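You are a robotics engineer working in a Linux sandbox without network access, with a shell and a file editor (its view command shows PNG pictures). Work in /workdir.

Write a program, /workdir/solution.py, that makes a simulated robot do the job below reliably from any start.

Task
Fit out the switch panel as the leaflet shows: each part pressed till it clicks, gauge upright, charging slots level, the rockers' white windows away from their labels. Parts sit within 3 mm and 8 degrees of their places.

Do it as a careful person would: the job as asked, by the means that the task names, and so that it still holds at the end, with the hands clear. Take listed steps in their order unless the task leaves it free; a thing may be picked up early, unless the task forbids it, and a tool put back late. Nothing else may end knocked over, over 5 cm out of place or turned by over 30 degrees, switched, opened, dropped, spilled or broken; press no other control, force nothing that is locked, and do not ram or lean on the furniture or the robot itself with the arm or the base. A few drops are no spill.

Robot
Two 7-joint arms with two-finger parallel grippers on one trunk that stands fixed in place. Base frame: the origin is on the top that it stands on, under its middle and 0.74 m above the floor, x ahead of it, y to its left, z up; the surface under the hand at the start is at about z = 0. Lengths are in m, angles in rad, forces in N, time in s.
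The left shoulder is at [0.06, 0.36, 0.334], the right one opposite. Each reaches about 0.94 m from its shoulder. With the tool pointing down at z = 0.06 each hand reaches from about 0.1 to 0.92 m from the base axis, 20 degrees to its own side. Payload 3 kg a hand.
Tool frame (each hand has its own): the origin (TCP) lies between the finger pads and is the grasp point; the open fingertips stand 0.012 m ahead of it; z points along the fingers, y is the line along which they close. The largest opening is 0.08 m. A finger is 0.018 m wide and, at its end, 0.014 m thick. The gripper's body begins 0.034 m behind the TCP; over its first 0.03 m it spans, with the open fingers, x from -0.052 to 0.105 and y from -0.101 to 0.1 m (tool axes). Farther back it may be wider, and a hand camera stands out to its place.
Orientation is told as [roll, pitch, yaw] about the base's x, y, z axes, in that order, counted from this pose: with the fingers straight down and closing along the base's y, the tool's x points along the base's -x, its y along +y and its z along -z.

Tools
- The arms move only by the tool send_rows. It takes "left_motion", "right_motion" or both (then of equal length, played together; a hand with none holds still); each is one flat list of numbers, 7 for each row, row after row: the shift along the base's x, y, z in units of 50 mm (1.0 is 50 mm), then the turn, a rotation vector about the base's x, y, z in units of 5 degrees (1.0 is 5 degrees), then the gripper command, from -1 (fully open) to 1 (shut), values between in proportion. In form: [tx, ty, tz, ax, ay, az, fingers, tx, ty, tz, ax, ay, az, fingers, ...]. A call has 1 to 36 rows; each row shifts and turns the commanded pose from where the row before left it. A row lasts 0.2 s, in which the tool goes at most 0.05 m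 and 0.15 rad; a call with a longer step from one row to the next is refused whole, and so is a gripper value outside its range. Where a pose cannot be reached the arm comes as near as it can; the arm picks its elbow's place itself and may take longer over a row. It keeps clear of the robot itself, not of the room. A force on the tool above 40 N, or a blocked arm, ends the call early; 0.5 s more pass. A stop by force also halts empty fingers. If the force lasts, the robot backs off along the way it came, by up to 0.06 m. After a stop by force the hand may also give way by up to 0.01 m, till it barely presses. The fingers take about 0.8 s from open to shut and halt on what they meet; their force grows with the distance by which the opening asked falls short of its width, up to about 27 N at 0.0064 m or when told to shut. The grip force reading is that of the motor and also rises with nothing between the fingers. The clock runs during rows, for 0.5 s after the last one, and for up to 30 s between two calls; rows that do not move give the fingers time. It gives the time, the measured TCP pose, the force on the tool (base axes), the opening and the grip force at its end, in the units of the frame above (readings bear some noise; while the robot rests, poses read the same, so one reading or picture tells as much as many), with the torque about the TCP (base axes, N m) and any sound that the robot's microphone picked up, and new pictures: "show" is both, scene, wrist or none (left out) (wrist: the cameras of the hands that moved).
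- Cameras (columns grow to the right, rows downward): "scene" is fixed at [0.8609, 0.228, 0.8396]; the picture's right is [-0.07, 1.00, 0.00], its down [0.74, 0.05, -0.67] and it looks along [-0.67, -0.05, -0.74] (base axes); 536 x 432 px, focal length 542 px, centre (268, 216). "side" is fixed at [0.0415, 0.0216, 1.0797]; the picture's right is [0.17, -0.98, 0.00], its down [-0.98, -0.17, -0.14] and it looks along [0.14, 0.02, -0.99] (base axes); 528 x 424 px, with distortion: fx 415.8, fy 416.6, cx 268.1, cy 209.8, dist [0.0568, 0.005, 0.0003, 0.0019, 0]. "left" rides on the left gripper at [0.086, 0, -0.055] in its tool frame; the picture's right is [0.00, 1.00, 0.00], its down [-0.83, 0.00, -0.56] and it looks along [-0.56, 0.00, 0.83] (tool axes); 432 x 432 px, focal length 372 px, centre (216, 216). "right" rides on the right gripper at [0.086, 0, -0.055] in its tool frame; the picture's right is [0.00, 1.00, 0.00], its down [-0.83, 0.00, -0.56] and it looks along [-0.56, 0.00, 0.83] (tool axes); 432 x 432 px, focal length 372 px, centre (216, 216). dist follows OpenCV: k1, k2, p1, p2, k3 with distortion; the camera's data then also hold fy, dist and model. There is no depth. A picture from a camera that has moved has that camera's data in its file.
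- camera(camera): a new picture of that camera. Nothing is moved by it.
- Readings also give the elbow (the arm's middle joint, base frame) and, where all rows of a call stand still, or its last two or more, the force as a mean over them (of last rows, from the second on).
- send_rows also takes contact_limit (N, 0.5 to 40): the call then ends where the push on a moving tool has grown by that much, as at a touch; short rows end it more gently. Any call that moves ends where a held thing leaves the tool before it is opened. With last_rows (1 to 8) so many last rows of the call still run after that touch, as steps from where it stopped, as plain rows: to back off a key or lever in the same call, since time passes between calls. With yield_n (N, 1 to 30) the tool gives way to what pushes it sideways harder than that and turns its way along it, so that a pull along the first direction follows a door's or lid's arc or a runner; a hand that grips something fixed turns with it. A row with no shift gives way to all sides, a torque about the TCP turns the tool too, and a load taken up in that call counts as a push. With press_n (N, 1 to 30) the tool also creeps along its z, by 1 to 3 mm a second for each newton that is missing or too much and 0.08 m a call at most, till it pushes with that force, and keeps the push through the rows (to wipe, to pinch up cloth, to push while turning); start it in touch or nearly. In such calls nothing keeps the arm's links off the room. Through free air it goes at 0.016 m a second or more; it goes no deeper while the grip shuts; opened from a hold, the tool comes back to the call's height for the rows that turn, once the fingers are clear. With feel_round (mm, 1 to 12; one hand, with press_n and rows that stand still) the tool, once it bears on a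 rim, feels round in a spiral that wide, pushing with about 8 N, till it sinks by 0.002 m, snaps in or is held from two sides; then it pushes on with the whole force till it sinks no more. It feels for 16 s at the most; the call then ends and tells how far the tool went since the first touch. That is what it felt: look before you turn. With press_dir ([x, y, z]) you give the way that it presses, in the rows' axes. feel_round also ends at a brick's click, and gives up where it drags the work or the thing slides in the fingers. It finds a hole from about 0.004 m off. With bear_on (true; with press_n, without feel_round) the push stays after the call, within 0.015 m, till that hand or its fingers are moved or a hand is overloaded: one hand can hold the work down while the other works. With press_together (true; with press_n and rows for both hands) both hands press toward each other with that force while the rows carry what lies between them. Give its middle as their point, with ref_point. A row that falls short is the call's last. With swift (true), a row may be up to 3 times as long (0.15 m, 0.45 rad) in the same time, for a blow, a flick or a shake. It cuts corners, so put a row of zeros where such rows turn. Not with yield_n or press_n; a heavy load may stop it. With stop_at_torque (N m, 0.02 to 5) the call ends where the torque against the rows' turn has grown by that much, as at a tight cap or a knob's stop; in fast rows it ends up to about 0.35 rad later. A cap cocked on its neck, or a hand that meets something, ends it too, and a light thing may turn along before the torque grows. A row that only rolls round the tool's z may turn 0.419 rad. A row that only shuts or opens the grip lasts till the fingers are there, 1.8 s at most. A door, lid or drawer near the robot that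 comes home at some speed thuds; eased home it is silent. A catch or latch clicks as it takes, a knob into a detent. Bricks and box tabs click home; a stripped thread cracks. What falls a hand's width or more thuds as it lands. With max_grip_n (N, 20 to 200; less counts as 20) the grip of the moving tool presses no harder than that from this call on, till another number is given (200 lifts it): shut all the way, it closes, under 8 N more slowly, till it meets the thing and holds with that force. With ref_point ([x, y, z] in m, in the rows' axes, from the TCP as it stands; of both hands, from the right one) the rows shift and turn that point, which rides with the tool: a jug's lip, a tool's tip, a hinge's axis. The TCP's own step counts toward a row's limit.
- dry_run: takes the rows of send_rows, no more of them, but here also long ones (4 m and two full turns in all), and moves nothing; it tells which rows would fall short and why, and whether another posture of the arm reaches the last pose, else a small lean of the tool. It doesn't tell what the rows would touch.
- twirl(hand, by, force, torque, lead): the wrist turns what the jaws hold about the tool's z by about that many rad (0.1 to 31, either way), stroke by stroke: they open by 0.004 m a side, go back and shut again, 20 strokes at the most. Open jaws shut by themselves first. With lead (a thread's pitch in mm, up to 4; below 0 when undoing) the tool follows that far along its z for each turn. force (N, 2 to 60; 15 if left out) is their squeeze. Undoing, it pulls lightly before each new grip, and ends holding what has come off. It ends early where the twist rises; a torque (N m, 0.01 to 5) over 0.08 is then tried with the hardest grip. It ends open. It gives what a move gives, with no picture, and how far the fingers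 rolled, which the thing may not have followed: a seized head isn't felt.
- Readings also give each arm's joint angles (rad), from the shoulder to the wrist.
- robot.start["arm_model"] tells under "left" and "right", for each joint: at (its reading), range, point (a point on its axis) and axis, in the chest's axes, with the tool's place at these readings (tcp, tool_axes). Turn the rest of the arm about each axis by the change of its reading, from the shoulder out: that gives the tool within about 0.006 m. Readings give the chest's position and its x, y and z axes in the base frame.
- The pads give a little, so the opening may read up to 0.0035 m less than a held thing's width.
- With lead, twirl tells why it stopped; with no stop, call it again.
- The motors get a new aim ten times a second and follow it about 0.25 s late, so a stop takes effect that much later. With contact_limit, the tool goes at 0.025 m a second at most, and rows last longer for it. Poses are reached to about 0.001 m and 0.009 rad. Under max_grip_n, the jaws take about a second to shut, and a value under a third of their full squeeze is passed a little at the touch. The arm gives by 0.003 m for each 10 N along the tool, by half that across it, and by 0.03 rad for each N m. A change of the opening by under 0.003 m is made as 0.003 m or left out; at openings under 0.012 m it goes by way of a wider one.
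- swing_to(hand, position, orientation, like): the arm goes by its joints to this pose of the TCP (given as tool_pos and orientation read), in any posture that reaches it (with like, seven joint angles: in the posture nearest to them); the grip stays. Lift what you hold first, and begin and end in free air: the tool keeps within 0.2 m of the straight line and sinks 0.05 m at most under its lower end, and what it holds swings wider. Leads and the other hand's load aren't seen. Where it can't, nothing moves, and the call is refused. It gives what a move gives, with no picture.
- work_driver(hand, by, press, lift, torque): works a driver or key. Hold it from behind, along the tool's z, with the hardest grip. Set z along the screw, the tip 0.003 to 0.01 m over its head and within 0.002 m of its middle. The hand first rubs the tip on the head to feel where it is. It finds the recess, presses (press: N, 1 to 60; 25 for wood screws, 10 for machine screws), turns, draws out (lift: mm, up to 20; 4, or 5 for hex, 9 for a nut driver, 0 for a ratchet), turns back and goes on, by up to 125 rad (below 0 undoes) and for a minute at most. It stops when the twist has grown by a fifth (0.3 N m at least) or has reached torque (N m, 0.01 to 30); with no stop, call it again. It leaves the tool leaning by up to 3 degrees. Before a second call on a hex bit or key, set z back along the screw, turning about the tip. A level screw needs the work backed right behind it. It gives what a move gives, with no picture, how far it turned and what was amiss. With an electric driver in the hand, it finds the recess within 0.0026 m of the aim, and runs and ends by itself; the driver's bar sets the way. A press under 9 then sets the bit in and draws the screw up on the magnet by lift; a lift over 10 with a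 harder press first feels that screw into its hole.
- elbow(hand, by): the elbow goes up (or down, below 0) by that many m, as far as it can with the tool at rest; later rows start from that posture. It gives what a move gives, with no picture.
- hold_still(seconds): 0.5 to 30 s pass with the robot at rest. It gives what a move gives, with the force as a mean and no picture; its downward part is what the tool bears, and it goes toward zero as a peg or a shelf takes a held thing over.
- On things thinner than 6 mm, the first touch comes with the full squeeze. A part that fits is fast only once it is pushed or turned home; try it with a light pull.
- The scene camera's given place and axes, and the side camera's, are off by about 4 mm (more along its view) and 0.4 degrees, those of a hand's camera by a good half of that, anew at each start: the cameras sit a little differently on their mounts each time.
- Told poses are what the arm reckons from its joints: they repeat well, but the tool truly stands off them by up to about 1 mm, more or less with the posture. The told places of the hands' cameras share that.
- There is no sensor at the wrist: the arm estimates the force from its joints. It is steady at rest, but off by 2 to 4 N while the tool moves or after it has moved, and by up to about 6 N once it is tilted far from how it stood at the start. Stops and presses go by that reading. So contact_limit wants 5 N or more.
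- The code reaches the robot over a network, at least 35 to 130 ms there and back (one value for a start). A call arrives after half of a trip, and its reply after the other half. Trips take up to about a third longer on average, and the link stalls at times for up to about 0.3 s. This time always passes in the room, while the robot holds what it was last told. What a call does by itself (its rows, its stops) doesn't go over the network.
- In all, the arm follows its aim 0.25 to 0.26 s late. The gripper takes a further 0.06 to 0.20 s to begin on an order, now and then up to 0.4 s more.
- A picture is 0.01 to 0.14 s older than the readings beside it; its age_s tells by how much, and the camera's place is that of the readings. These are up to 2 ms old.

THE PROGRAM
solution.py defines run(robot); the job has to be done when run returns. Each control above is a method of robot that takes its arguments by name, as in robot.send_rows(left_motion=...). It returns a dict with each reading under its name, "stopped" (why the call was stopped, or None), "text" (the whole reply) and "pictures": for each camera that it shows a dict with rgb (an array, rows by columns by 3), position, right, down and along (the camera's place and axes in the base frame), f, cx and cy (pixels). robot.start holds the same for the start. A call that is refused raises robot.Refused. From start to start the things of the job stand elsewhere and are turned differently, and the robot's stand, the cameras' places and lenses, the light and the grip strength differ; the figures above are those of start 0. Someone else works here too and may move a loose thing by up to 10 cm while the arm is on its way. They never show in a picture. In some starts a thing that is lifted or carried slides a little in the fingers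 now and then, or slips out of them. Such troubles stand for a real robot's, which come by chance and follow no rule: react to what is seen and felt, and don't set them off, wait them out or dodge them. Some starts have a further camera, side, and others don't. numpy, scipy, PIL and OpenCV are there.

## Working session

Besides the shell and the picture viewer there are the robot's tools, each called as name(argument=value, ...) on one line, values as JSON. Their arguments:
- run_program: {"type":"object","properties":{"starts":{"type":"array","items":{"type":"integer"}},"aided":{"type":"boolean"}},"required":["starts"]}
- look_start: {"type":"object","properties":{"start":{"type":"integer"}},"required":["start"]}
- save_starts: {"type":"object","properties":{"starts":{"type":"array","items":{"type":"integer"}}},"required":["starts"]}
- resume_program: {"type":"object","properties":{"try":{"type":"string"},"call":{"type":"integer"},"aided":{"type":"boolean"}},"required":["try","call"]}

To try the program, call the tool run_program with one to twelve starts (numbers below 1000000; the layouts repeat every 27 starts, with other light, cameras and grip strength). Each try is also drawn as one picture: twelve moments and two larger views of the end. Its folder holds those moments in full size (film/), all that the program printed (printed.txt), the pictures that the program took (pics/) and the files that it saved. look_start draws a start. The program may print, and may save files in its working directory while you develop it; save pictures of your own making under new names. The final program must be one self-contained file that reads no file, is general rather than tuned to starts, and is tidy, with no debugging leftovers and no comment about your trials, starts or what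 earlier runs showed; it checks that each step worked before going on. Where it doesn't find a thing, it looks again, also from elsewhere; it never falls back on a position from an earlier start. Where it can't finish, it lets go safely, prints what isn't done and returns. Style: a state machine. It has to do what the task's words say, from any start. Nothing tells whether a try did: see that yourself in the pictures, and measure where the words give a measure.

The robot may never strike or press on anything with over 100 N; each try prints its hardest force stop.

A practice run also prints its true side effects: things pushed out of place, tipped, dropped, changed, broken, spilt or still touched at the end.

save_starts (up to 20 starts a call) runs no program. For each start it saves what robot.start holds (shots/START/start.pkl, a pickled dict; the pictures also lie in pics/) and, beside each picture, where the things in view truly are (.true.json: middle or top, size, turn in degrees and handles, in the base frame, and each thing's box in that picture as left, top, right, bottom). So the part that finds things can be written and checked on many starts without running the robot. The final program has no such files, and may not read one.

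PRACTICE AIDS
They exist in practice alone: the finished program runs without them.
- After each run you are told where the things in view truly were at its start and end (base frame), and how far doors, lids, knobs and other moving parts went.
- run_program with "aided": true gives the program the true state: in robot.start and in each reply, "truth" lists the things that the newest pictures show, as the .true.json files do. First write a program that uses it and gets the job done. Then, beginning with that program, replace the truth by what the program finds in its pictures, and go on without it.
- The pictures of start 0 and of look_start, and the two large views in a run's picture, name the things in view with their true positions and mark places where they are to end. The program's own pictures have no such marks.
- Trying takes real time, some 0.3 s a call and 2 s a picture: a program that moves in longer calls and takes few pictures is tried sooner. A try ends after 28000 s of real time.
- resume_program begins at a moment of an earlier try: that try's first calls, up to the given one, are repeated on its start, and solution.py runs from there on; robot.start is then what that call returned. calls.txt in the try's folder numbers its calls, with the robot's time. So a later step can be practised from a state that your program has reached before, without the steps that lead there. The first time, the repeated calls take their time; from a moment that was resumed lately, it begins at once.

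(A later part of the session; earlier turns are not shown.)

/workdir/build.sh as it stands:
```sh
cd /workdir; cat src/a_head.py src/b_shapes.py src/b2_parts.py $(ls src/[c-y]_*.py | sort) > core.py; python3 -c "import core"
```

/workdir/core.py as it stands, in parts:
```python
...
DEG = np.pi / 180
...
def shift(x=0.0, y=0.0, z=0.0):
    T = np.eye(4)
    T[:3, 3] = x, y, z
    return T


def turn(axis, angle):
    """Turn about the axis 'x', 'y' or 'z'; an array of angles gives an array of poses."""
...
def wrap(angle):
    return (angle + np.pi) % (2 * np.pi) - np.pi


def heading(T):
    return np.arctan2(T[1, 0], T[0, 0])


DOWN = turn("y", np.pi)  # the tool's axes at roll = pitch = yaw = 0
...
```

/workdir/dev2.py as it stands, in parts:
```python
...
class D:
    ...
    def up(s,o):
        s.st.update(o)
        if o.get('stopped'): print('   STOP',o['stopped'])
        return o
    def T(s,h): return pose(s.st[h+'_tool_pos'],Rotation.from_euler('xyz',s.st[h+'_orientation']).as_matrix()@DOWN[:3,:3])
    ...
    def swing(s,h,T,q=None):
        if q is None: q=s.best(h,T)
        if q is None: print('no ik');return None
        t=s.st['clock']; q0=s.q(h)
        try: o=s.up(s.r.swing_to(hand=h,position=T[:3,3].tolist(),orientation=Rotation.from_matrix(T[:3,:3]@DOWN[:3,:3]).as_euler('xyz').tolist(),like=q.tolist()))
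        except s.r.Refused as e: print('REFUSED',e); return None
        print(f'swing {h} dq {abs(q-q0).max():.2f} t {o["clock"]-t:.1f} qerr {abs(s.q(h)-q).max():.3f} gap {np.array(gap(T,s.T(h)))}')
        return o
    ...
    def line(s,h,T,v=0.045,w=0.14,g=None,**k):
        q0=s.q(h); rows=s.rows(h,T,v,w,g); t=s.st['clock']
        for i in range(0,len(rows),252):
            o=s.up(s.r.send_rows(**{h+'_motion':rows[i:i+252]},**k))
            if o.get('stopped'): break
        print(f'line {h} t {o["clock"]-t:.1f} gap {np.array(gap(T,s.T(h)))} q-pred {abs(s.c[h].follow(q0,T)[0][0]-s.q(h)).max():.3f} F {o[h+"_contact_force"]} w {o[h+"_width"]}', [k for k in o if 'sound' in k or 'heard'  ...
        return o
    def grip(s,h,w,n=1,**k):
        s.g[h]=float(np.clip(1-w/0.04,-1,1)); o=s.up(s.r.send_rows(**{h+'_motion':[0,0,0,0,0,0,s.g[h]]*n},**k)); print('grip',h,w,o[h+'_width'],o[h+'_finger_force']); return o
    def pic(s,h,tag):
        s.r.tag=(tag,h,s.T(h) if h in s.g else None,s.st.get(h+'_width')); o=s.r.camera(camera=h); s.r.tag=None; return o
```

```bash
cd /workdir; cat src/c_arm.py src/d_view.py; cat devlog.py dev2.py
```

```text
# ================================================================================== kinematics

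# The arm stretched straight up, from its shoulder: each joint's axis and a point on it.
JOINT_AXES = "zyzyzyz"
ELBOW, WRIST, TCP = np.array([[0.0825, 0, 0.316], [0, 0, 0.700], [-0.088, 0, 0.907]])
JOINT_POINTS = np.array([[0, 0, 0], [0, 0, 0], [0, 0, 0], ELBOW, WRIST, WRIST, TCP])
# The links in that posture as capsules: link, both ends, radius.
LINK_CAPSULES = [
    (1, (0, 0, -0.19), (0, -0.03, -0.05), 0.065), (1, (0, -0.07, 0), (0, 0, 0), 0.065),
    (2, (0, 0.07, 0), (0, 0, 0), 0.065), (2, (0, 0.03, 0.06), (0, 0, 0.19), 0.065),
    (3, (0, 0, 0.19), (0.06, 0.04, 0.29), 0.062), (3, (0.0825, 0.055, 0.316), ELBOW, 0.06),
    (4, (0.0825, -0.055, 0.316), ELBOW, 0.06), (4, (0.06, -0.04, 0.34), (0, 0, 0.42), 0.062),
    (5, (0, 0, 0.42), (0, 0.01, 0.50), 0.062), (5, (0, 0.06, 0.53), (0, 0.09, 0.64), 0.04),
    (5, (0, 0.075, 0.70), WRIST, 0.055), (6, WRIST, (-0.088, 0, 0.70), 0.05),
    (6, (-0.088, 0, 0.685), (-0.088, 0, 0.75), 0.048), (7, (-0.088, 0, 0.77), (-0.088, 0, 0.79), 0.048)]
# The hand as capsules in the tool frame, for coarse checks.
HAND_CAPSULES = [
    ((0, -0.075, -0.068), (0, 0.075, -0.068), 0.042), ((-0.03, 0, -0.057), (-0.03, 0, -0.057), 0.034),
    ((0.03, 0, -0.10), (0.087, 0, -0.058), 0.03), ((0, -0.045, -0.008), (0, 0.045, -0.008), 0.024)]


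def capsule_balls(a, b, radius):
    a, b = np.array(a, float), np.array(b, float)
    count = 1 + int(np.ceil(np.linalg.norm(b - a) / (0.8 * radius)))
    return [(*(a + share * (b - a)), radius) for share in np.linspace(0, 1, count)]


class Chain:
    """One arm's kinematics and shape. Joint angles q are in the robot's own signs."""

    def __init__(self, model, chest):
        self.shoulder = carry(chest, np.array(model["point"][0]))
        self.limits = np.array(model["range"])
        self.signs = np.array([np.sign(model["axis"][0][2]) if axis == "z" else 1.0 for axis in JOINT_AXES])
        balls = [(link, *ball) for link, *capsule in LINK_CAPSULES for ball in capsule_balls(*capsule)]
        balls += [(8, *ball) for capsule in HAND_CAPSULES for ball in capsule_balls(*capsule)]
        balls = np.array(balls)
        self.ball_links, self.ball_centres, self.ball_radii = balls[:, 0].astype(int), balls[:, 1:4], balls[:, 4]

    def frames(self, q):
        """For postures (n, 7), the poses (n, 9, 4, 4) of the foot, the seven links and the tool."""
        angles = np.atleast_2d(q) * self.signs
        frames = [np.broadcast_to(shift(*self.shoulder), (len(angles), 4, 4))]
        for axis, point, angle in zip(JOINT_AXES, JOINT_POINTS, angles.T):
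            frames.append(frames[-1] @ (shift(*point) @ turn(axis, angle) @ shift(*-point)))
        frames.append(frames[-1] @ shift(*TCP))
        return np.stack(frames, 1)

    def tool(self, q):
        return self.frames(q)[0, 8]

    def balls(self, q):
        frames = self.frames(q)[:, self.ball_links]
        return np.einsum("nbij,bj->nbi", frames[..., :3, :3], self.ball_centres) + frames[..., :3, 3]

    def slack(self, q):
        """How far the nearest joint is from its limit."""
        return np.minimum(q - self.limits[:, 0], self.limits[:, 1] - q).min(-1)

    def postures(self, T, slack=0.08):
        """Postures that put the tool at T, solved in closed form for a fan of last-joint angles."""
        a7 = np.tile(np.linspace(*self.limits[6], 72) * self.signs[6], 2)
        R6 = (T @ turn("z", -a7))[:, :3, :3]
        reach = T[:3, 3] - R6 @ (TCP - WRIST) - self.shoulder
        upper, fore = ELBOW, WRIST - ELBOW
        cosine = ((reach ** 2).sum(1) - upper @ upper - fore @ fore) / (2 * np.linalg.norm(upper) * np.linalg.norm(fore))
        a4 = np.arctan2(upper[0], upper[2]) - np.arctan2(fore[0], fore[2]) + np.arccos(np.clip(cosine, -1, 1))
        in4 = turn("y", -a4)[:, :3, :3] @ upper + fore
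        in6 = np.einsum("nji,nj->ni", R6, reach)
        ratio = in4[:, 2] / np.hypot(in6[:, 0], in6[:, 2])
        a6 = np.repeat([1, -1], len(a7) // 2) * np.arccos(np.clip(ratio, -1, 1)) - np.arctan2(in6[:, 0], in6[:, 2])
        in5 = np.einsum("nij,nj->ni", turn("y", a6)[:, :3, :3], in6)
        a5 = np.arctan2(0, in4[:, 0]) - np.arctan2(in5[:, 1], in5[:, 0])
        R3 = R6 @ (turn("y", -a6) @ turn("z", -a5) @ turn("y", -a4))[:, :3, :3]
        a1, a2, a3 = np.arctan2(R3[:, 1, 2], R3[:, 0, 2]), np.arccos(np.clip(R3[:, 2, 2], -1, 1)), np.arctan2(R3[:, 2, 1], -R3[:, 2, 0])
        solved = (abs(cosine) < 1) & (abs(ratio) < 1)
        angles = np.vstack([np.column_stack([a1, a2, a3, a4, a5, a6, a7])[solved],
                            np.column_stack([a1 + np.pi, -a2, a3 + np.pi, a4, a5, a6, a7])[solved]])
        middle = self.limits.mean(1)
        q = middle + wrap(angles * self.signs - middle)
        return q[self.slack(q) > slack]

    def follow(self, q, T):
        """Bring postures (n, 7) to a nearby tool pose by the least joint motion; also tells which arrived."""
        q = np.array(np.atleast_2d(q))
        axes = np.array([np.eye(3)["xyz".index(axis)] for axis in JOINT_AXES]) * self.signs[:, None]
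        for _ in range(25):
            frames = self.frames(q)
            links, tool = frames[:, 1:8], frames[:, 8]
            spin = Rotation.from_matrix(T[:3, :3] @ tool[:, :3, :3].transpose(0, 2, 1)).as_rotvec()
            error = np.hstack([T[:3, 3] - tool[:, :3, 3], 0.3 * spin])
            size = np.linalg.norm(error, axis=1)
            if size.max() < 2e-4:
                break
            along = np.einsum("nkij,kj->nki", links[..., :3, :3], axes)
            lever = tool[:, None, :3, 3] - np.einsum("nkij,kj->nki", links[..., :3, :3], JOINT_POINTS) - links[..., :3, 3]
            J = np.concatenate([np.cross(along, lever), 0.3 * along], 2)
            error *= np.minimum(1, 0.03 / (size + 1e-9))[:, None]
            q += (J @ np.linalg.solve(J.transpose(0, 2, 1) @ J + 1e-5 * np.eye(6), error[..., None]))[..., 0]
        return q, size < 5e-4


# ==================================================================================== pictures

def sample(image, uv, border=cv2.BORDER_REPLICATE):
    """The image's values at pixel places of any shape (..., 2)."""
    flat = uv.reshape(-1, 2).astype(np.float32)
    grid = np.resize(flat, (-(-len(flat) // 1024), 1024, 2))
    values = cv2.remap(image, grid, None, cv2.INTER_LINEAR, borderMode=border)
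    return values.reshape(grid.size // 2, -1)[:len(flat)].reshape(uv.shape[:-1] + image.shape[2:])


class Camera:
    """What is learned about one hand's camera: how it truly sits and how it renders the bench."""

    def __init__(self):
        self.mount = np.eye(4)
        self.bench_colour = None


class View:
    """A picture from a hand's camera."""

    def __init__(self, picture, camera, opening):
        self.camera, self.opening = camera, opening
        self.focal = np.array([picture["f"], picture.get("fy", picture["f"])])
        self.centre = np.array([picture["cx"], picture["cy"]]) - 0.5
        self.rgb = picture["rgb"].astype(np.float32)
        if picture.get("dist") is not None:
            K = np.array([[self.focal[0], 0, self.centre[0]], [0, self.focal[1], self.centre[1]], [0, 0, 1]])
            self.rgb = cv2.undistort(self.rgb, K, np.array(picture["dist"], float))
        axes = np.column_stack([picture["right"], picture["down"], picture["along"]])
        self.told = pose(picture["position"], Rotation.from_matrix(axes).as_matrix())
        self.tool = self.told @ inverse(CAMERA_MOUNT)
        self.size = np.array(self.rgb.shape[1::-1])
        self.smooth = cv2.GaussianBlur(self.rgb, (0, 0), 0.7)

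    @property
    def pose(self):
        return self.told @ self.camera.mount

    def pixels(self, points):
        """Pixel places of points given in the camera's frame."""
        return points[..., :2] / np.maximum(points[..., 2:], 1e-3) * self.focal + self.centre

    def shows(self, uv, border=4):
        return ((uv > border) & (uv < self.size - 1 - border)).all(-1)

    def edge_points(self, shape, C, hidden):
        """A shape's visible edge points, their pixels and their normals; C is its pose in the camera."""
        points, directions = shape.outline(inverse(C)[:3, 3])
        uv = self.pixels(carry(C, points))
        along = self.pixels(carry(C, points + MM * directions)) - uv
        normals = unit(along)[:, ::-1] * [1, -1]
        lengths = np.linalg.norm(along, axis=1)
        keep = self.shows(uv) & (lengths > 0.3 * np.median(lengths))
        keep[keep] = ~hidden(carry(C, points[keep]))
        return points[keep], uv[keep], normals[keep]

    def nearest_edges(self, uv, normals, reach):
        """How far along its normal the picture's edge lies from each pixel place, and how strong it is."""
        steps = np.arange(-reach - 1, reach + 1.01, 0.5)
        across = normals[:, ::-1] * [1, -1]
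        places = uv[:, None, None] + steps[:, None, None] * normals[:, None, None] + np.array([-1, 0, 1])[:, None] * across[:, None, None]
        profile = sample(self.smooth, places).mean(2)
        slope = np.linalg.norm(profile[:, 2:] - profile[:, :-2], axis=2)
        before, middle, after = slope[:, :-2], slope[:, 1:-1], slope[:, 2:]
        peaks = np.where((middle >= before) & (middle > after), middle, 0)
        best = (np.sqrt(peaks) * np.exp(-0.5 * (steps[2:-2] / reach) ** 2)).argmax(1)
        before, middle, after, strength = (values[np.arange(len(uv)), best] for values in (before, middle, after, peaks))
        between_steps = np.clip(0.5 * (before - after) / np.minimum(before - 2 * middle + after, -1e-6), -0.5, 0.5)
        return steps[2:-2][best] + 0.5 * between_steps, strength


@dataclass
class Sighting:
    """A shape in a view. `place` turns the unknowns of a fit into the shape's pose in the camera's frame."""
    view: View
    shape: Shape
    place: object
    hidden: object = lambda points: np.zeros(len(points), bool)


def refine(sightings, sigmas, reaches=(4, 3, 2, 2, 1.5), start=None):
    """Fit the unknowns (expected: 0, give or take sigmas) so that the shapes' edges lie on the pictures' edges.

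    Gives the unknowns and, for each sighting, the share of its edge points that found their edge.
    """
    sigmas = np.asarray(sigmas, float)
    x = np.zeros(len(sigmas)) if start is None else np.array(start, float)
    shares = np.zeros(len(sightings))
    for reach in reaches:
        rows, misses, weights, owners = [], [], [], []
        for index, s in enumerate(sightings):
            C = s.place(x)
            points, uv, normals = s.view.edge_points(s.shape, C, s.hidden)
            if len(points) < 8:
                continue
            miss, strength = s.view.nearest_edges(uv, normals, reach)
            moved = np.array([s.place(x + 1e-5 * change) for change in np.eye(len(x))])
            rows.append(((s.view.pixels(carry(moved, points)) - uv) * normals).sum(2).T / 1e-5)
            misses.append(miss)
            weights.append(strength ** 2 / (strength ** 2 + 8.0 ** 2) * min(1, 120 / len(points)))
            owners.append(np.full(len(points), index))
            shares[index] = np.mean((abs(miss) < 1) & (strength > 3))
        if not rows:
            break
        J, miss, weight = np.vstack(rows), np.concatenate(misses), np.concatenate(weights)
        step = np.zeros(len(x))
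        for _ in range(5):
            w = weight / (1 + ((miss - J @ step) / (0.3 * reach)) ** 2) ** 2 / 0.6 ** 2
            step = np.linalg.solve(J.T @ (J * w[:, None]) + np.diag(sigmas ** -2), J.T @ (w * miss) - x / sigmas ** 2)
        x += step
    return x, shares


"""development only: records every call and reply"""
import pickle,time
class Rec:
    def __init__(s,robot):
        s._r=robot; s.start=robot.start; s.Refused=robot.Refused; s._f=open('log.pkl','wb'); pickle.dump(('start',None,robot.start),s._f); s._f.flush(); s.n=0; s.tag=None
    def __getattr__(s,name):
        def call(**k):
            s.n+=1
            try: o=getattr(s._r,name)(**k)
            except s.Refused as e:
                pickle.dump((name,k,{'refused':str(e),'tag':s.tag}),s._f); s._f.flush(); raise
            o['tag']=s.tag
            pickle.dump((name,k,o),s._f); s._f.flush(); return o
        return call
def load(d):
    out=[]
    with open(d+'/log.pkl','rb') as f:
        while True:
            try: out.append(pickle.load(f))
            except EOFError: return out
from core import *
from devlog import Rec
import time
np.set_printoptions(precision=4,suppress=True,linewidth=200)
CAM=pose([0.086,0,-0.055],np.array([[0,1,0],[-0.8267,0,-0.5627],[-0.5627,0,0.8267]]).T)
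u,_,vt=np.linalg.svd(CAM[:3,:3]); CAM[:3,:3]=u@vt
def look(target,yaw,el,dist):
    yaw*=DEG; el*=DEG
    a=np.array([np.cos(yaw)*np.cos(el),np.sin(yaw)*np.cos(el),-np.sin(el)]); r=np.array([-np.sin(yaw),np.cos(yaw),0])
    return pose(np.array(target)-a*dist,np.column_stack([r,np.cross(a,r),a]))@inverse(CAM)
class D:
    def __init__(s,robot):
        s.r=Rec(robot); s.st=dict(robot.start); s.g={'left':-1,'right':-1}
        import pickle
        m=robot.start.get('arm_model') or pickle.load(open('/workdir/shots/0/start.pkl','rb'))['arm_model']
        s.c={h:Chain(m[h],shift(0,0,0.334)) for h in s.g}
    def up(s,o):
        s.st.update(o)
        if o.get('stopped'): print('   STOP',o['stopped'])
        return o
    def T(s,h): return pose(s.st[h+'_tool_pos'],Rotation.from_euler('xyz',s.st[h+'_orientation']).as_matrix()@DOWN[:3,:3])
    def q(s,h): return np.array(s.st[h+'_joint angles'])
    def best(s,h,T):
        Q=s.c[h].postures(T,0.12)
        if not len(Q): return None
        cost=np.linalg.norm((Q-s.q(h))*[1,1,1,1,1,1,.3],axis=1)+np.linalg.norm(Q[:,[2,4]],axis=1)
        return Q[np.argmin(cost)]
    def swing(s,h,T,q=None):
        if q is None: q=s.best(h,T)
        if q is None: print('no ik');return None
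        t=s.st['clock']; q0=s.q(h)
        try: o=s.up(s.r.swing_to(hand=h,position=T[:3,3].tolist(),orientation=Rotation.from_matrix(T[:3,:3]@DOWN[:3,:3]).as_euler('xyz').tolist(),like=q.tolist()))
        except s.r.Refused as e: print('REFUSED',e); return None
        print(f'swing {h} dq {abs(q-q0).max():.2f} t {o["clock"]-t:.1f} qerr {abs(s.q(h)-q).max():.3f} gap {np.array(gap(T,s.T(h)))}')
        return o
    def rows(s,h,T,v=0.045,w=0.14,g=None):
        if g is not None: s.g[h]=g
        A=s.T(h); d=T[:3,3]-A[:3,3]; rv=Rotation.from_matrix(T[:3,:3]@A[:3,:3].T).as_rotvec()
        n=int(max(1,np.ceil(np.linalg.norm(d)/v),np.ceil(np.linalg.norm(rv)/w)))
        return [float(x) for x in list(d/n/0.05)+list(rv/n/5/DEG)+[s.g[h]]]*n
    def line(s,h,T,v=0.045,w=0.14,g=None,**k):
        q0=s.q(h); rows=s.rows(h,T,v,w,g); t=s.st['clock']
        for i in range(0,len(rows),252):
            o=s.up(s.r.send_rows(**{h+'_motion':rows[i:i+252]},**k))
            if o.get('stopped'): break
        print(f'line {h} t {o["clock"]-t:.1f} gap {np.array(gap(T,s.T(h)))} q-pred {abs(s.c[h].follow(q0,T)[0][0]-s.q(h)).max():.3f} F {o[h+"_contact_force"]} w {o[h+"_width"]}', [k for k in o if 'sound' in k or 'heard' in k])
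        return o
    def grip(s,h,w,n=1,**k):
        s.g[h]=float(np.clip(1-w/0.04,-1,1)); o=s.up(s.r.send_rows(**{h+'_motion':[0,0,0,0,0,0,s.g[h]]*n},**k)); print('grip',h,w,o[h+'_width'],o[h+'_finger_force']); return o
    def pic(s,h,tag):
        s.r.tag=(tag,h,s.T(h) if h in s.g else None,s.st.get(h+'_width')); o=s.r.camera(camera=h); s.r.tag=None; return o
```

```bash
cd /workdir; cat truthtab.py; python3 truthtab.py 2>/dev/null | head -120; cat shots/0/pics/*scene.true.json | head -c 3500
```

```text
import json,glob,pickle
N=['switch panel','leaflet','battery gauge','charging outlet','power outlet','dimmer unit','dimmer knob','red rocker switch','green rocker switch','blue rocker switch','yellow rocker switch']
for s in range(27):
    th={}
    for f in glob.glob(f'shots/{s}/pics/*.true.json'):
        for t in json.load(open(f))['things']: th[t['name']]=t
    d=pickle.load(open(f'shots/{s}/start.pkl','rb'))
    print('--',s,len(d['pictures']),d['left_tool_pos'],d['right_tool_pos'], 'scene',d['pictures']['scene']['position'], 'side',d['pictures'].get('side',{}).get('position'))
    print('   ',' | '.join(f"{n.split()[0][:3]}{n.split()[-1][0]} {th[n]['centre'][0]:.2f},{th[n]['centre'][1]:.2f},{th[n].get('yaw'):.0f},t{th[n].get('tilt')}" if n in th else n+' MISSING' for n in N))
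    print('    others:',[n for n in th if n not in N])
-- 0 4 [0.4861, 0.4635, 0.2702] [0.5673, -0.0402, 0.285] scene [0.8609 0.228  0.8396] side [0.0415 0.0216 1.0797]
    swip 0.35,0.15,179,t0 | leal 0.60,0.08,-90,t0 | batg 0.22,-0.20,-66,t0 | chao 0.27,-0.07,-17,t0 | powo 0.20,-0.01,84,t82 | dimu 0.14,-0.19,42,t76 | dimk 0.33,0.01,48,t0 | reds 0.17,0.09,-46,t84 | gres 0.45,0.30,-103,t84 | blus 0.08,0.13,-175,t84 | yels 0.26,0.31,22,t84
    others: ['red hose tail', 'yellow hose tail', 'strainer bowl', 'hose tail holder', 'blue hose tail']
-- 1 4 [0.6164, 0.1383, 0.3397] [0.4739, -0.2565, 0.3586] scene [ 0.0982 -0.7295  0.7729] side [0.0991 0.0217 1.0469]
    swip 0.26,-0.10,-20,t0 | leal 0.57,-0.08,-84,t0 | batg 0.30,-0.35,100,t0 | chao 0.20,-0.27,-29,t0 | powo 0.44,-0.41,-57,t82 | dimu 0.33,-0.26,111,t76 | dimk 0.40,-0.30,2,t0 | reds 0.35,0.07,152,t84 | gres 0.47,0.19,33,t84 | blus 0.20,0.14,-2,t84 | yels 0.31,0.22,137,t84
    others: ['rack upright', 'rack back board', 'heat gun']
-- 2 4 [0.56, -0.0362, 0.2883] [0.4421, -0.4589, 0.3237] scene [-0.1706  0.3299  0.7419] side [-0.1552 -0.15    1.3087]
    swip 0.28,-0.09,-90,t0 | leal 0.58,-0.06,-86,t0 | batg 0.20,-0.35,-18,t0 | chao 0.45,-0.33,113,t0 | powo 0.41,-0.12,-79,t82 | dimu 0.30,-0.30,-124,t76 | dimk 0.10,-0.23,-118,t0 | reds 0.39,0.07,178,t84 | gres 0.16,-0.09,179,t84 | blus 0.33,0.09,162,t84 | yels 0.25,0.17,139,t84
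    others: ['rack back board', 'rack upright', 'back board holder']
-- 3 4 [0.593, -0.0497, 0.3176] [0.4259, -0.5415, 0.3217] scene [ 1.133  -1.0002  0.8093] side [ 0.0591 -0.1299  1.0617]
    swip 0.28,-0.32,-90,t0 | leal 0.60,-0.32,-90,t0 | batg 0.12,-0.50,-25,t0 | chao 0.16,-0.23,139,t0 | powo 0.43,-0.36,79,t82 | dimu 0.16,-0.60,-175,t76 | dimk 0.43,-0.61,-84,t0 | reds 0.35,-0.51,126,t84 | gres 0.28,-0.09,-103,t84 | blus 0.13,-0.12,-162,t84 | yels 0.43,-0.28,149,t84
    others: ['heat gun cord', 'heat gun plug', 'rack upright', 'multimeter']
-- 4 4 [0.417, 0.5267, 0.3542] [0.576, 0.0405, 0.3339] scene [-0.1222 -0.2763  0.8017] side [-0.1173  0.0241  1.3275]
    swip 0.28,0.17,-88,t0 | leal 0.60,0.18,-90,t0 | batg 0.43,0.18,93,t0 | chao 0.18,-0.03,-15,t0 | powo 0.27,-0.03,-180,t82 | dimu 0.45,0.07,158,t76 | dimk 0.34,-0.12,-138,t0 | reds 0.35,0.37,63,t84 | gres 0.09,0.12,12,t84 | blus 0.09,0.20,59,t84 | yels 0.42,0.28,45,t84
    others: ['red hose tail', 'strainer bowl', 'yellow hose tail', 'bench rag', 'hose tail holder']
-- 5 4 [0.537, 0.2248, 0.3535] [0.5714, -0.3451, 0.3616] scene [ 0.4099 -0.8239  0.7024] side [-0.0256  0.0027  1.0192]
    swip 0.29,-0.13,-1,t0 | leal 0.56,-0.03,-89,t0 | batg 0.47,-0.30,-6,t0 | chao 0.32,0.10,-150,t0 | powo 0.30,-0.35,131,t82 | dimu 0.46,-0.40,122,t76 | dimk 0.29,0.03,177,t0 | reds 0.42,0.18,-22,t84 | gres 0.10,0.21,58,t84 | blus 0.23,0.00,-34,t84 | yels 0.35,0.19,169,t84
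    others: ['heat gun switch', 'bench rag', 'red hose tail', 'strainer bowl', 'rack back board']
-- 6 4 [0.5415, 0.2606, 0.3585] [0.5974, -0.21, 0.3512] scene [ 0.3198 -0.7912  0.6165] side [-0.0587  0.1616  1.0072]
    swip 0.27,-0.01,-90,t0 | leal 0.59,0.03,-89,t0 | batg 0.27,-0.26,107,t0 | chao 0.14,0.07,-22,t0 | powo 0.43,-0.05,26,t82 | dimu 0.20,-0.28,-67,t76 | dimk 0.40,-0.27,-89,t0 | reds 0.39,0.01,-10,t84 | gres 0.20,0.18,-88,t84 | blus 0.37,-0.20,-147,t84 | yels 0.21,0.25,166,t84
    others: ['bench rag', 'heat gun', 'red hose tail', 'strainer bowl', 'yellow hose tail']
-- 7 4 [0.5339, 0.2384, 0.3409] [0.4543, -0.1707, 0.2638] scene [0.0874 0.6542 0.7022] side [-0.0162 -0.118   0.9693]
    swip 0.23,-0.04,10,t0 | leal 0.59,0.01,-93,t0 | batg 0.13,-0.21,-127,t0 | chao 0.42,-0.18,-59,t0 | powo 0.36,-0.19,90,t82 | dimu 0.41,-0.06,124,t76 | dimk 0.42,-0.25,-140,t0 | reds 0.29,0.27,-147,t84 | gres 0.43,0.27,55,t84 | blus 0.15,0.23,161,t84 | yels 0.25,0.16,114,t84
    others: ['rack upright', 'rack back board', 'back board holder']
-- 8 4 [0.3619, 0.4357, 0.2707] [0.5418, 0.0271, 0.3355] scene [ 0.565  -0.3552  0.7957] side [-0.962   2.364   1.1564]
    swip 0.28,0.13,-177,t0 | leal 0.57,0.05,-87,t0 | batg 0.37,-0.09,114,t0 | chao 0.18,-0.13,-161,t0 | powo 0.36,-0.17,120,t82 | dimu 0.10,0.06,-81,t76 | dimk 0.38,0.01,-71,t0 | reds 0.23,0.38,26,t84 | gres 0.37,0.28,-96,t84 | blus 0.41,0.35,-147,t84 | yels 0.27,0.26,173,t84
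    others: ['strainer bowl', 'red hose tail', 'yellow hose tail', 'blue hose tail', 'strainer screen']
-- 9 4 [0.5608, 0.1082, 0.3462] [0.4209, -0.316, 0.3005] scene [ 0.8447 -0.4332  0.6712] side [-0.0014  0.0712  1.0375]
    swip 0.27,-0.01,-90,t0 | leal 0.58,0.08,-85,t0 | batg 0.31,-0.21,10,t0 | chao 0.45,-0.35,-97,t0 | powo 0.11,-0.04,138,t82 | dimu 0.45,-0.21,168,t76 | dimk 0.38,-0.17,7,t0 | reds 0.15,0.20,106,t84 | gres 0.40,0.08,-128,t84 | blus 0.26,0.22,169,t84 | yels 0.10,0.12,48,t84
    others: ['heat gun plug', 'rack upright', 'rack back board']
-- 10 4 [0.5974, -0.0207, 0.3016] [0.3936, -0.4263, 0.2924] scene [-0.1978  0.3258  0.8833] side [-0.105   0.0079  1.4141]
    swip 0.29,-0.17,-80,t0 | leal 0.60,-0.12,-90,t0 | batg 0.23,-0.40,-92,t0 | chao 0.45,-0.25,-105,t0 | powo 0.31,-0.36,58,t82 | dimu 0.40,-0.35,-102,t76 | dimk 0.44,-0.42,-155,t0 | reds 0.20,0.02,17,t84 | gres 0.07,-0.11,86,t84 | blus 0.32,0.03,-26,t84 | yels 0.14,0.21,-11,t84
    others: ['rack upright', 'rack back board', 'back board holder']
-- 11 4 [0.5234, 0.3462, 0.2705] [0.5108, -0.13, 0.309] scene [1.000e-04 8.719e-01 3.302e-01] side [0.1645 0.0572 1.044 ]
    swip 0.21,0.04,177,t0 | leal 0.55,0.04,-90,t0 | batg 0.23,-0.14,2,t0 | chao 0.27,-0.21,-66,t0 | powo 0.36,-0.19,-79,t82 | dimu 0.35,-0.12,31,t76 | dimk 0.10,-0.08,-44,t0 | reds 0.25,0.34,85,t84 | gres 0.18,0.22,-83,t84 | blus 0.40,-0.01,-149,t84 | yels 0.31,0.22,-135,t84
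    others: ['red hose tail', 'strainer bowl', 'yellow hose tail', 'hose tail holder', 'blue hose tail']
-- 12 4 [0.5396, 0.2575, 0.3158] [0.5913, -0.2915, 0.3593] scene [0.3301 0.6201 0.8012] side [0.0213 0.035  1.0732]
    swip 0.26,-0.04,87,t0 | leal 0.58,0.03,-88,t0 | batg 0.18,-0.27,114,t0 | chao 0.46,-0.35,66,t0 | powo 0.06,-0.12,-36,t82 | dimu 0.41,0.05,140,t76 | dimk 0.12,-0.08,-79,t0 | reds 0.40,-0.04,-158,t84 | gres 0.26,0.25,-68,t84 | blus 0.43,0.12,-136,t84 | yels 0.13,0.15,-138,t84
    others: ['red hose tail', 'strainer bowl', 'yellow hose tail', 'multimeter', 'rack back board']
-- 13 4 [0.5353, 0.2557, 0.2896] [0.5521, -0.0885, 0.3262] scene [0.2257 0.6106 0.755 ] side [0.029  0.0904 0.9826]
    swip 0.27,-0.01,-90,t0 | leal 0.60,-0.01,-90,t0 | batg 0.27,-0.23,-9,t0 | chao 0.44,-0.14,82,t0 | powo 0.45,-0.22,-106,t82 | dimu 0.43,0.05,107,t76 | dimk 0.15,-0.25,-44,t0 | reds 0.44,-0.03,116,t84 | gres 0.39,0.17,104,t84 | blus 0.12,0.09,20,t84 | yels 0.24,0.25,102,t84
    others: ['red hose tail', 'strainer bowl', 'yellow hose tail', 'hose tail holder', 'blue hose tail']
-- 14 4 [0.5556, 0.2593, 0.303] [0.5116, -0.1864, 0.3361] scene [ 0.1919 -0.6428  0.7834] side [-0.0708 -0.0273  1.0161]
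    swip 0.27,-0.01,-90,t0 | leal 0.57,-0.04,-95,t0 | batg 0.12,-0.08,-32,t0 | chao 0.33,-0.21,-98,t0 | powo 0.19,-0.22,32,t82 | dimu 0.18,-0.31,2,t76 | dimk 0.36,-0.31,127,t0 | reds 0.40,0.09,-159,t84 | gres 0.14,0.23,-165,t84 | blus 0.36,0.19,158,t84 | yels 0.42,0.32,72,t84
    others: ['red hose tail', 'strainer bowl', 'yellow hose tail', 'multimeter', 'rack upright']
-- 15 4 [0.5733, 0.1636, 0.317] [0.4598, -0.3192, 0.3184] scene [ 0.9501 -0.1093  0.6939] side [-0.0078 -0.1807  0.9901]
    swip 0.20,-0.02,177,t0 | leal 0.59,-0.00,-89,t0 | batg 0.15,-0.23,-4,t0 | chao 0.32,-0.16,-15,t0 | powo 0.41,-0.22,64,t82 | dimu 0.24,-0.31,-78,t76 | dimk 0.43,-0.10,-170,t0 | reds 0.31,0.28,97,t84 | gres 0.12,0.12,68,t84 | blus 0.11,0.20,-75,t84 | yels 0.27,0.16,157,t84
    others: ['rack back board', 'rack upright', 'back board holder']
-- 16 4 [0.5006, 0.2244, 0.2616] [0.627, -0.2736, 0.3111] scene [0.3181 0.7737 0.7083] side [-0.1116 -0.0883  1.0575]
    swip 0.28,-0.06,-90,t0 | leal 0.57,-0.12,-91,t0 | batg 0.42,-0.08,-111,t0 | chao 0.10,-0.10,-131,t0 | powo 0.17,-0.26,-118,t82 | dimu 0.24,-0.30,164,t76 | dimk 0.41,-0.25,3,t0 | reds 0.40,0.02,-112,t84 | gres 0.28,0.29,173,t84 | blus 0.37,0.14,-1,t84 | yels 0.42,0.29,57,t84
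    others: ['strainer bowl', 'red hose tail', 'yellow hose tail', 'hose tail holder', 'strainer screen']
-- 17 4 [0.427, 0.547, 0.3514] [0.4844, 0.031, 0.2733] scene [1.1004 0.7915 0.8397] side [-0.0225  0.0171  1.1029]
    swip 0.27,0.09,-90,t0 | leal 0.56,0.03,-80,t0 | batg 0.10,-0.05,-172,t0 | chao 0.39,0.22,-13,t0 | powo 0.37,-0.12,6,t82 | dimu 0.13,-0.18,2,t76 | dimk 0.34,-0.24,45,t0 | reds 0.30,0.32,143,t84 | gres 0.10,0.22,85,t84 | blus 0.11,0.07,128,t84 | yels 0.20,0.26,-60,t84
    others: ['red hose tail', 'heat gun plug', 'yellow hose tail', 'blue hose tail', 'strainer bowl']
-- 18 4 [0.6357, 0.2514, 0.2741] [0.5279, -0.2103, 0.2873] scene [0.6402 0.6702 0.6407] side [-0.058   0.0015  1.0173]
    swip 0.20,-0.03,2,t0 | leal 0.58,0.04,-86,t0 | batg 0.25,-0.23,37,t0 | chao 0.41,-0.08,48,t0 | powo 0.12,-0.20,-154,t82 | dimu 0.45,-0.29,-73,t76 | dimk 0.24,-0.32,70,t0 | reds 0.13,0.22,8,t84 | gres 0.32,0.20,148,t84 | blus 0.21,0.27,177,t84 | yels 0.23,0.10,-76,t84
    others: ['rack upright', 'rack back board', 'red hose tail', 'back board holder']
-- 19 4 [0.5384, 0.206, 0.3546] [0.5633, -0.2152, 0.3168] scene [-0.1031 -0.0037  0.8866] side [ 0.2199 -0.1891  1.0378]
    swip 0.24,0.04,12,t0 | leal 0.57,0.06,-89,t0 | batg 0.09,-0.12,-109,t0 | chao 0.36,-0.16,6,t0 | powo 0.28,-0.11,129,t82 | dimu 0.19,-0.23,168,t76 | dimk 0.22,-0.29,-101,t0 | reds 0.43,-0.07,-53,t84 | gres 0.11,0.18,166,t84 | blus 0.38,0.19,-54,t84 | yels 0.26,0.21,112,t84
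    others: ['heat gun', 'rack back board', 'rack upright', 'strainer bowl', 'red hose tail']
-- 20 4 [0.5541, 0.1902, 0.3242] [0.5424, -0.2032, 0.2921] scene [ 0.4357 -0.7375  0.5924] side [0.0456 0.7077 0.5196]
    swip 0.35,-0.09,-1,t0 | leal 0.60,-0.01,-90,t0 | batg 0.13,-0.06,136,t0 | chao 0.35,-0.31,-44,t0 | powo 0.24,-0.21,96,t82 | dimu 0.40,0.08,-95,t76 | dimk 0.44,-0.31,-91,t0 | reds 0.12,0.09,-145,t84 | gres 0.46,0.27,-126,t84 | blus 0.29,0.06,91,t84 | yels 0.30,0.13,-66,t84
    others: ['rack upright', 'rack back board', 'strainer bowl', 'red hose tail']
-- 21 4 [0.5698, 0.1747, 0.3111] [0.482, -0.226, 0.3284] scene [0.2565 0.7664 0.7273] side [-0.0834  0.0765  1.0387]
    swip 0.20,-0.02,-17,t0 | leal 0.59,0.00,-91,t0 | batg 0.37,-0.21,167,t0 | chao 0.21,-0.17,0,t0 | powo 0.42,-0.14,91,t82 | dimu 0.12,-0.23,-140,t76 | dimk 0.41,-0.06,36,t0 | reds 0.40,0.33,63,t84 | gres 0.34,0.13,-74,t84 | blus 0.23,0.14,-132,t84 | yels 0.26,0.22,-5,t84
    others: ['rack upright', 'rack back board', 'back board holder']
-- 22 4 [0.5507, 0.1239, 0.2745] [0.4895, -0.3499, 0.2857] scene [ 0.2643 -0.9171  0.6999] side [ 0.0473 -0.0766  1.1314]
    swip 0.27,-0.12,-90,t0 | leal 0.59,-0.12,-90,t0 | batg 0.29,-0.35,-146,t0 | chao 0.12,-0.15,-145,t0 | powo 0.50,-0.44,39,t82 | dimu 0.39,-0.11,156,t76 | dimk 0.46,-0.35,122,t0 | reds 0.42,-0.20,118,t84 | gres 0.13,0.22,-67,t84 | blus 0.24,0.12,79,t84 | yels 0.36,0.07,9,t84
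    others: ['rack upright', 'rack back board', 'red hose tail', 'strainer bowl']
-- 23 4 [0.5271, 0.3815, 0.3026] [0.574, -0.0842, 0.3193] scene [ 0.452  -0.5346  0.7527] side [0.0279 0.1083 0.994 ]
    swip 0.27,0.09,-90,t0 | leal 0.59,0.10,-90,t0 | batg 0.18,-0.14,96,t0 | chao 0.42,-0.00,-169,t0 | powo 0.22,-0.21,-177,t82 | dimu 0.43,-0.14,168,t76 | dimk 0.46,0.07,76,t0 | reds 0.13,-0.02,39,t84 | gres 0.41,0.23,-24,t84 | blus 0.26,0.36,81,t84 | yels 0.40,0.10,-83,t84
    others: ['red hose tail', 'strainer bowl', 'yellow hose tail', 'hose tail holder', 'blue hose tail']
-- 24 4 [0.564, 0.2497, 0.3645] [0.6188, -0.2659, 0.2667] scene [0.3179 0.6076 0.7813] side [ 0.0515 -0.0928  1.0173]
    swip 0.24,-0.03,-173,t0 | leal 0.59,-0.02,-89,t0 | batg 0.04,-0.15,-70,t0 | chao 0.26,-0.17,-54,t0 | powo 0.20,-0.26,-88,t82 | dimu 0.44,-0.14,36,t76 | dimk 0.30,-0.29,-85,t0 | reds 0.35,-0.18,-126,t84 | gres 0.22,0.10,-17,t84 | blus 0.43,0.07,69,t84 | yels 0.38,0.15,-38,t84
    others: ['heat gun switch', 'bench rag', 'heat gun', 'red hose tail', 'rack back board']
-- 25 4 [0.5297, 0.3553, 0.2624] [0.5555, -0.0692, 0.3405] scene [ 0.1034 -0.6044  0.7207] side [0.0615 0.0963 1.03  ]
    swip 0.23,0.11,172,t0 | leal 0.59,0.07,-90,t0 | batg 0.29,-0.21,79,t0 | chao 0.46,-0.10,-41,t0 | powo 0.48,-0.22,5,t82 | dimu 0.30,-0.12,-77,t76 | dimk 0.33,-0.02,-84,t0 | reds 0.43,0.23,102,t84 | gres 0.27,0.28,-23,t84 | blus 0.29,0.34,-89,t84 | yels 0.43,0.14,-84,t84
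    others: ['red hose tail', 'strainer bowl', 'yellow hose tail', 'hose tail holder', 'blue hose tail']
-- 26 4 [0.6325, -0.0607, 0.3004] [0.449, -0.537, 0.3458] scene [ 0.0373 -1.08    0.794 ] side [ 0.2382 -0.4441  1.1366]
    swip 0.17,-0.64,-4,t0 | leal 0.56,-0.36,-88,t0 | batg 0.19,-0.49,-67,t0 | chao 0.49,-0.67,-58,t0 | powo 0.32,-0.36,-170,t82 | dimu 0.36,-0.53,29,t76 | dimk 0.36,-0.62,-137,t0 | reds 0.20,-0.16,4,t84 | gres 0.32,-0.18,-151,t84 | blus 0.13,-0.23,-63,t84 | yels 0.40,-0.35,-160,t84
    others: ['label printer cover', 'label printer', 'multimeter', 'heat gun plug', 'multimeter dial']
{"time_s": 0.0, "things": [{"name": "switch panel", "centre": [0.352, 0.154, 0.026], "size": [0.26, 0.15, 0.051], "yaw": 179.0, "tilt": 0, "foot_top_z": [0.0, 0.051], "box": [191, 239, 296, 384]}, {"name": "battery gauge", "centre": [0.222, -0.199, 0.02], "size": [0.056, 0.056, 0.039], "yaw": -66.0, "tilt": 0, "foot_top_z": [0.0, 0.039], "box": [66, 225, 91, 256]}, {"name": "charging outlet", "centre": [0.272, -0.069, 0.021], "size": [0.036, 0.036, 0.041], "yaw": -17.0, "tilt": 0, "foot_top_z": [0.0, 0.041], "box": [124, 252, 145, 277]}, {"name": "power outlet", "centre": [0.205, -0.013, 0.015], "size": [0.033, 0.033, 0.041], "yaw": 84.0, "tilt": 82, "foot_top_z": [-0.004, 0.034], "box": [159, 231, 184, 250]}, {"name": "dimmer unit", "centre": [0.143, -0.192, 0.016], "size": [0.034, 0.034, 0.044], "yaw": 42.0, "tilt": 76, "foot_top_z": [-0.005, 0.038], "box": [82, 202, 103, 226]}, {"name": "dimmer knob", "centre": [0.334, 0.014, 0.01], "size": [0.026, 0.026, 0.02], "yaw": 48.0, "tilt": 0, "foot_top_z": [0.0, 0.02], "box": [165, 290, 181, 308]}, {"name": "yellow rocker switch", "centre": [0.255, 0.312, 0.012], "size": [0.026, 0.044, 0.041], "yaw": 22.0, "tilt": 84, "foot_top_z":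 [-0.003, 0.027], "box": [324, 260, 351, 287]}, {"name": "blue rocker switch", "centre": [0.083, 0.134, 0.012], "size": [0.026, 0.044, 0.041], "yaw": -175.0, "tilt": 84, "foot_top_z": [-0.003, 0.027], "box": [241, 193, 262, 212]}, {"name": "green rocker switch", "centre": [0.449, 0.301, 0.012], "size": [0.026, 0.044, 0.041], "yaw": -103.0, "tilt": 84, "foot_top_z": [-0.003, 0.027], "box": [317, 353, 346, 385]}, {"name": "red rocker switch", "centre": [0.171, 0.088, 0.012], "size": [0.026, 0.044, 0.041], "yaw": -46.0, "tilt": 84, "foot_top_z": [-0.003, 0.027], "box": [211, 219, 239, 240]}, {"name": "leaflet", "centre": [0.597, 0.08, 0.133], "size": [0.42, 0.193, 0.265], "yaw": -90.0, "tilt": 0, "foot_top_z": [0.0, 0.265], "box": [0, 381, 342, 432]}, {"name": "red hose tail", "centre": [0.381, 0.54, 0.031], "size": [0.021, 0.021, 0.05], "yaw": -90.0, "tilt": 0, "foot_top_z": [0.006, 0.056], "box": [467, 325, 482, 344]}, {"name": "yellow hose tail", "centre": [0.327, 0.54, 0.031], "size": [0.021, 0.021, 0.05], "yaw": -90.0, "tilt": 0, "foot_top_z": [0.006, 0.056], "box": [462, 302, 476, 316]}, {"name": "strainer bowl", "centre": [0.3, 0.455, 0.028], "size": [0.048, 0.048, 0.055], "yaw": -90.0, "tilt": 0, "foot_top_z": [0.0, 0.055], "box": [402, 288, 430, 313]}, {"name": "hose tail holder", "centre": [0.3, 0.54, 0.01], "size": [0.05, 0.22, 0.02], "yaw": -90.0, "tilt": 0, "foot_top_z": [0.0, 0.02], "box": [449, 301, 491, 361]}, {"name": "blue hose tail", "centre": [0.273, 0.54, 0.031], "size": [0.021, 0.021, 0.05], "yaw": -90.0, "tilt": 0, "foot_top_z": [0.006, 0.056]}]}
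```

View /workdir/start0/pics/000_scene.png

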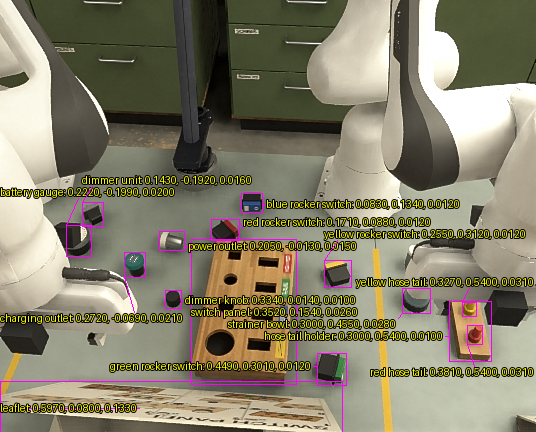

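```bash
cd /workdir; cat > src/b2_parts.py <<'EOF'
PAINTS = ["bench", "black", "grey", "white", "metal", "teal", "red", "green", "blue", "yellow", "wood"]
CAMERA_MOUNT = shift(0.086, 0, -0.055) @ turn("y", -34.25 * DEG) @ turn("z", 90 * DEG)
EOF
sh build.sh
cat > solution.py <<'EOF'
import sys; sys.path.insert(0,'/workdir')
from dev2 import *
def tr(d,name,st=None):
    for t in (st or d.st)['truth']:
        if t['name']==name: return t
def say(o,h):
    print('    ',o['clock'],o[h+'_tool_pos'],o[h+'_orientation'],'F',o[h+'_contact_force'],'M',o[h+'_moment'],'w',o[h+'_width'],o[h+'_finger_force'],o['stopped'],{k:v for k,v in o.items() if not k.startswith(('left','right','chest','clock','text','pictures','truth','stopped','tag'))})
def run(robot):
    d=D(robot); st=robot.start
    p=tr(d,'switch panel',st); P=shift(*p['centre'][:2],0.051)@turn('z',p['yaw']*DEG)
    d.swing('left',shift(0.3,0.55,0.35)@DOWN)
    h='right'
    for name,L,hole,w in [('battery gauge',0.028,(-.086,.036),0.056),('charging outlet',0.030,(-.015,.036),0.036)]:
        g=tr(d,name,st); G=shift(*g['centre'][:2],L)@turn('z',g['yaw']*DEG)
        H=P@shift(*hole,0)
        best=None
        for a in range(0,360,10):
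            K=shift(0,0,0.0135)@turn('z',a*DEG)@DOWN
            qa,qb=d.best(h,G@K),d.best(h,H@K)
            if qa is None or qb is None: continue
            c=max(abs(wrap(heading(G@K)-np.pi)),abs(wrap(heading(H@K)-np.pi)))
            if best is None or c<best[0]: best=(c,K)
        K=best[1]; print(name,best[0])
        d.swing(h,shift(0,0,0.12)@G@K)
        d.pic(h,'above '+name)
        d.line(h,G@K,g=-1)
        o=d.grip(h,0.0); print(o['text'])
        d.line(h,shift(0,0,0.12)@G@K)
        d.pic(h,'held '+name)
        d.line(h,shift(0,0,0.09)@H@K)
        d.line(h,shift(0,0,L+0.005)@H@K)
        d.pic(h,'over '+name)
        for i in range(14):
            o=d.up(d.r.send_rows(right_motion=[0,0,-0.05,0,0,0,1]+[0,0,0,0,0,0,1]*2)); say(o,h)
            print('      z',(d.T(h)[2,3]-(H@K)[2,3])*1000)
            if i==3: print(o['text'])
            if o['stopped']: print(o['text']); break
        d.pic(h,'in '+name)
        o=d.grip(h,w+0.012); say(o,h)
        d.line(h,shift(0,0,0.08)@H@K)
        o=d.pic(h,'after '+name); print(tr(d,name,o))
        d.grip(h,0.08)
EOF
```

```text
(no output)
```

run_program(starts=[0], aided=true)

```text
start 0: the program ran to its end; ended at 70 s after 56 calls; force stops 0; side effects: none; picture: runs/009_start0/film.png
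truly, at the start (base frame, m): switch panel middle [0.352, 0.154, 0.026], turned 179.0 degrees; battery gauge middle [0.222, -0.199, 0.02], turned -66.0 degrees; charging outlet middle [0.272, -0.069, 0.021], turned -17.0 degrees; power outlet middle [0.205, -0.013, 0.015], turned 84.0 degrees; dimmer unit middle [0.143, -0.192, 0.016], turned 42.0 degrees; dimmer knob middle [0.334, 0.014, 0.01], turned 48.0 degrees; yellow rocker switch middle [0.255, 0.312, 0.012], turned 22.0 degrees; blue rocker switch middle [0.083, 0.134, 0.012], turned -175.0 degrees; green rocker switch middle [0.449, 0.301, 0.012], turned -103.0 degrees; red rocker switch middle [0.171, 0.088, 0.012], turned -46.0 degrees; leaflet middle [0.597, 0.08, 0.133], turned -90.0 degrees; red hose tail middle [0.381, 0.54, 0.031], turned -90.0 degrees; yellow hose tail middle [0.327, 0.54, 0.031], turned -90.0 degrees; strainer bowl middle [0.3, 0.455, 0.028], turned -90.0 degrees; hose tail holder middle [0.3, 0.54, 0.01], turned -90.0 degrees; blue hose tail middle [0.273, 0.54, 0.031], turned -90.0 degrees
truly, at the end (base frame, m): switch panel middle [0.352, 0.154, 0.026], turned 179.0 degrees; battery gauge middle [0.298, -0.19, 0.026], turned -59.0 degrees; charging outlet middle [0.366, 0.118, 0.043], turned 178.0 degrees; power outlet middle [0.205, -0.013, 0.015], turned 84.0 degrees; dimmer unit middle [0.143, -0.192, 0.016], turned 42.0 degrees; dimmer knob middle [0.334, 0.014, 0.01], turned 48.0 degrees; yellow rocker switch middle [0.255, 0.312, 0.012], turned 22.0 degrees; blue rocker switch middle [0.083, 0.134, 0.012], turned -175.0 degrees; green rocker switch middle [0.449, 0.301, 0.012], turned -103.0 degrees; red rocker switch middle [0.171, 0.088, 0.012], turned -46.0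 degrees; leaflet middle [0.597, 0.08, 0.133], turned -90.0 degrees; yellow hose tail middle [0.327, 0.54, 0.031], turned -90.0 degrees; blue hose tail middle [0.273, 0.54, 0.031], turned -90.0 degrees; red hose tail middle [0.381, 0.54, 0.031], turned -90.0 degrees; green hose tail middle [0.219, 0.54, 0.031], turned -90.0 degrees; strainer bowl middle [0.3, 0.455, 0.028], turned -90.0 degrees
0.08
left_finger_force: 0.0
left_joint angles: [-0.661, -0.806, -0.007, 2.73, -0.005, 1.216, -0.663]
left_elbow: [-0.0749, 0.2551, 0.6121]
right_tool_pos: [0.3661, 0.1183, 0.0894]
right_orientation: [-0.007, 0.0, -1.419]
right_contact_force: [-0.8, 0.7, 0.1]
right_mean force: [-0.67, 0.76, 0.1]
right_moment: [-0.12, -0.06, -0.09]
right_width: 0.0345
right_finger_force: 26.6
right_joint angles: [1.763, 0.618, -0.752, 2.108, 0.689, 0.681, 1.96]
right_elbow: [0.071, -0.121, 0.557]
right joints allow a turn about the tool's z of: [0.175, -6.283]
chest position: [0.0003, 0.0001, 0.3342]
chest axes: [[1.0, 0.0, 0.0], [0.0, 1.0, 0.0], [0.0, 0.0, 1.0]]
     56.0 [0.3664, 0.1185, 0.0868] [-0.007, 0.0, -1.419] F [-0.5, 1.1, 0.4] M [-0.08, -0.14, 0.0] w 0.0345 26.9 None {}
      z 22.3
     57.2 [0.3663, 0.1184, 0.0844] [-0.007, 0.0, -1.419] F [-0.3, 1.5, 0.6] M [0.01, -0.07, -0.15] w 0.0345 26.7 None {}
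      z 19.900000000000002
     58.4 [0.3661, 0.1184, 0.0817] [-0.007, 0.0, -1.419] F [0.0, 1.8, 1.2] M [-0.17, 0.01, -0.11] w 0.0345 27.4 None {}
      z 17.199999999999992
     59.5 [0.3663, 0.1185, 0.0795] [-0.007, 0.0, -1.419] F [0.2, 1.7, 1.2] M [-0.19, 0.01, -0.12] w 0.0345 26.8 None {}
      z 15.0
     60.7 [0.3662, 0.1186, 0.0768] [-0.007, 0.0, -1.419] F [-0.2, 1.5, 1.3] M [-0.17, -0.03, -0.14] w 0.0345 26.7 None {}
      z 12.299999999999992
     61.9 [0.3661, 0.1185, 0.0742] [-0.007, 0.0, -1.419] F [-0.5, 1.0, 0.6] M [-0.09, -0.14, -0.1] w 0.0345 26.8 None {}
      z 9.700000000000001
     63.0 [0.3662, 0.1183, 0.072] [-0.007, 0.0, -1.419] F [-0.8, 0.2, 1.4] M [-0.1, -0.11, -0.04] w 0.0345 27.0 None {}
      z 7.499999999999993
     64.2 [0.3662, 0.1184, 0.0692] [-0.007, 0.0, -1.419] F [-0.8, 0.8, 0.2] M [-0.08, -0.11, -0.03] w 0.0345 26.5 None {}
      z 4.699999999999996
     65.5 [0.366, 0.118, 0.0667] [-0.007, 0.0, -1.419] F [-1.0, 0.0, 0.5] M [0.05, 0.02, -0.01] w 0.0345 26.9 None {}
      z 2.1999999999999935
     66.7 [0.3661, 0.1183, 0.065] [-0.005, 0.0, -1.419] F [-1.4, -0.3, 2.1] M [0.11, -0.25, -0.09] w 0.0345 27.1 None {}
      z 0.5000000000000004
grip right 0.048 0.0476 0.1
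     67.8 [0.366, 0.1181, 0.0642] [-0.005, 0.0, -1.419] F [-1.3, -0.7, 0.4] M [0.17, -0.14, -0.17] w 0.0476 0.1 None {}
line right t 0.9 gap [0.0007 0.0052] q-pred 0.062 F [0.0, 0.3, -2.5] w 0.0476 []
{'name': 'charging outlet', 'centre': [0.366, 0.118, 0.043], 'size': [0.036, 0.036, 0.041], 'yaw': 178.0, 'tilt': 0, 'foot_top_z': [0.022, 0.063]}
grip right 0.08 0.0796 0.0
```

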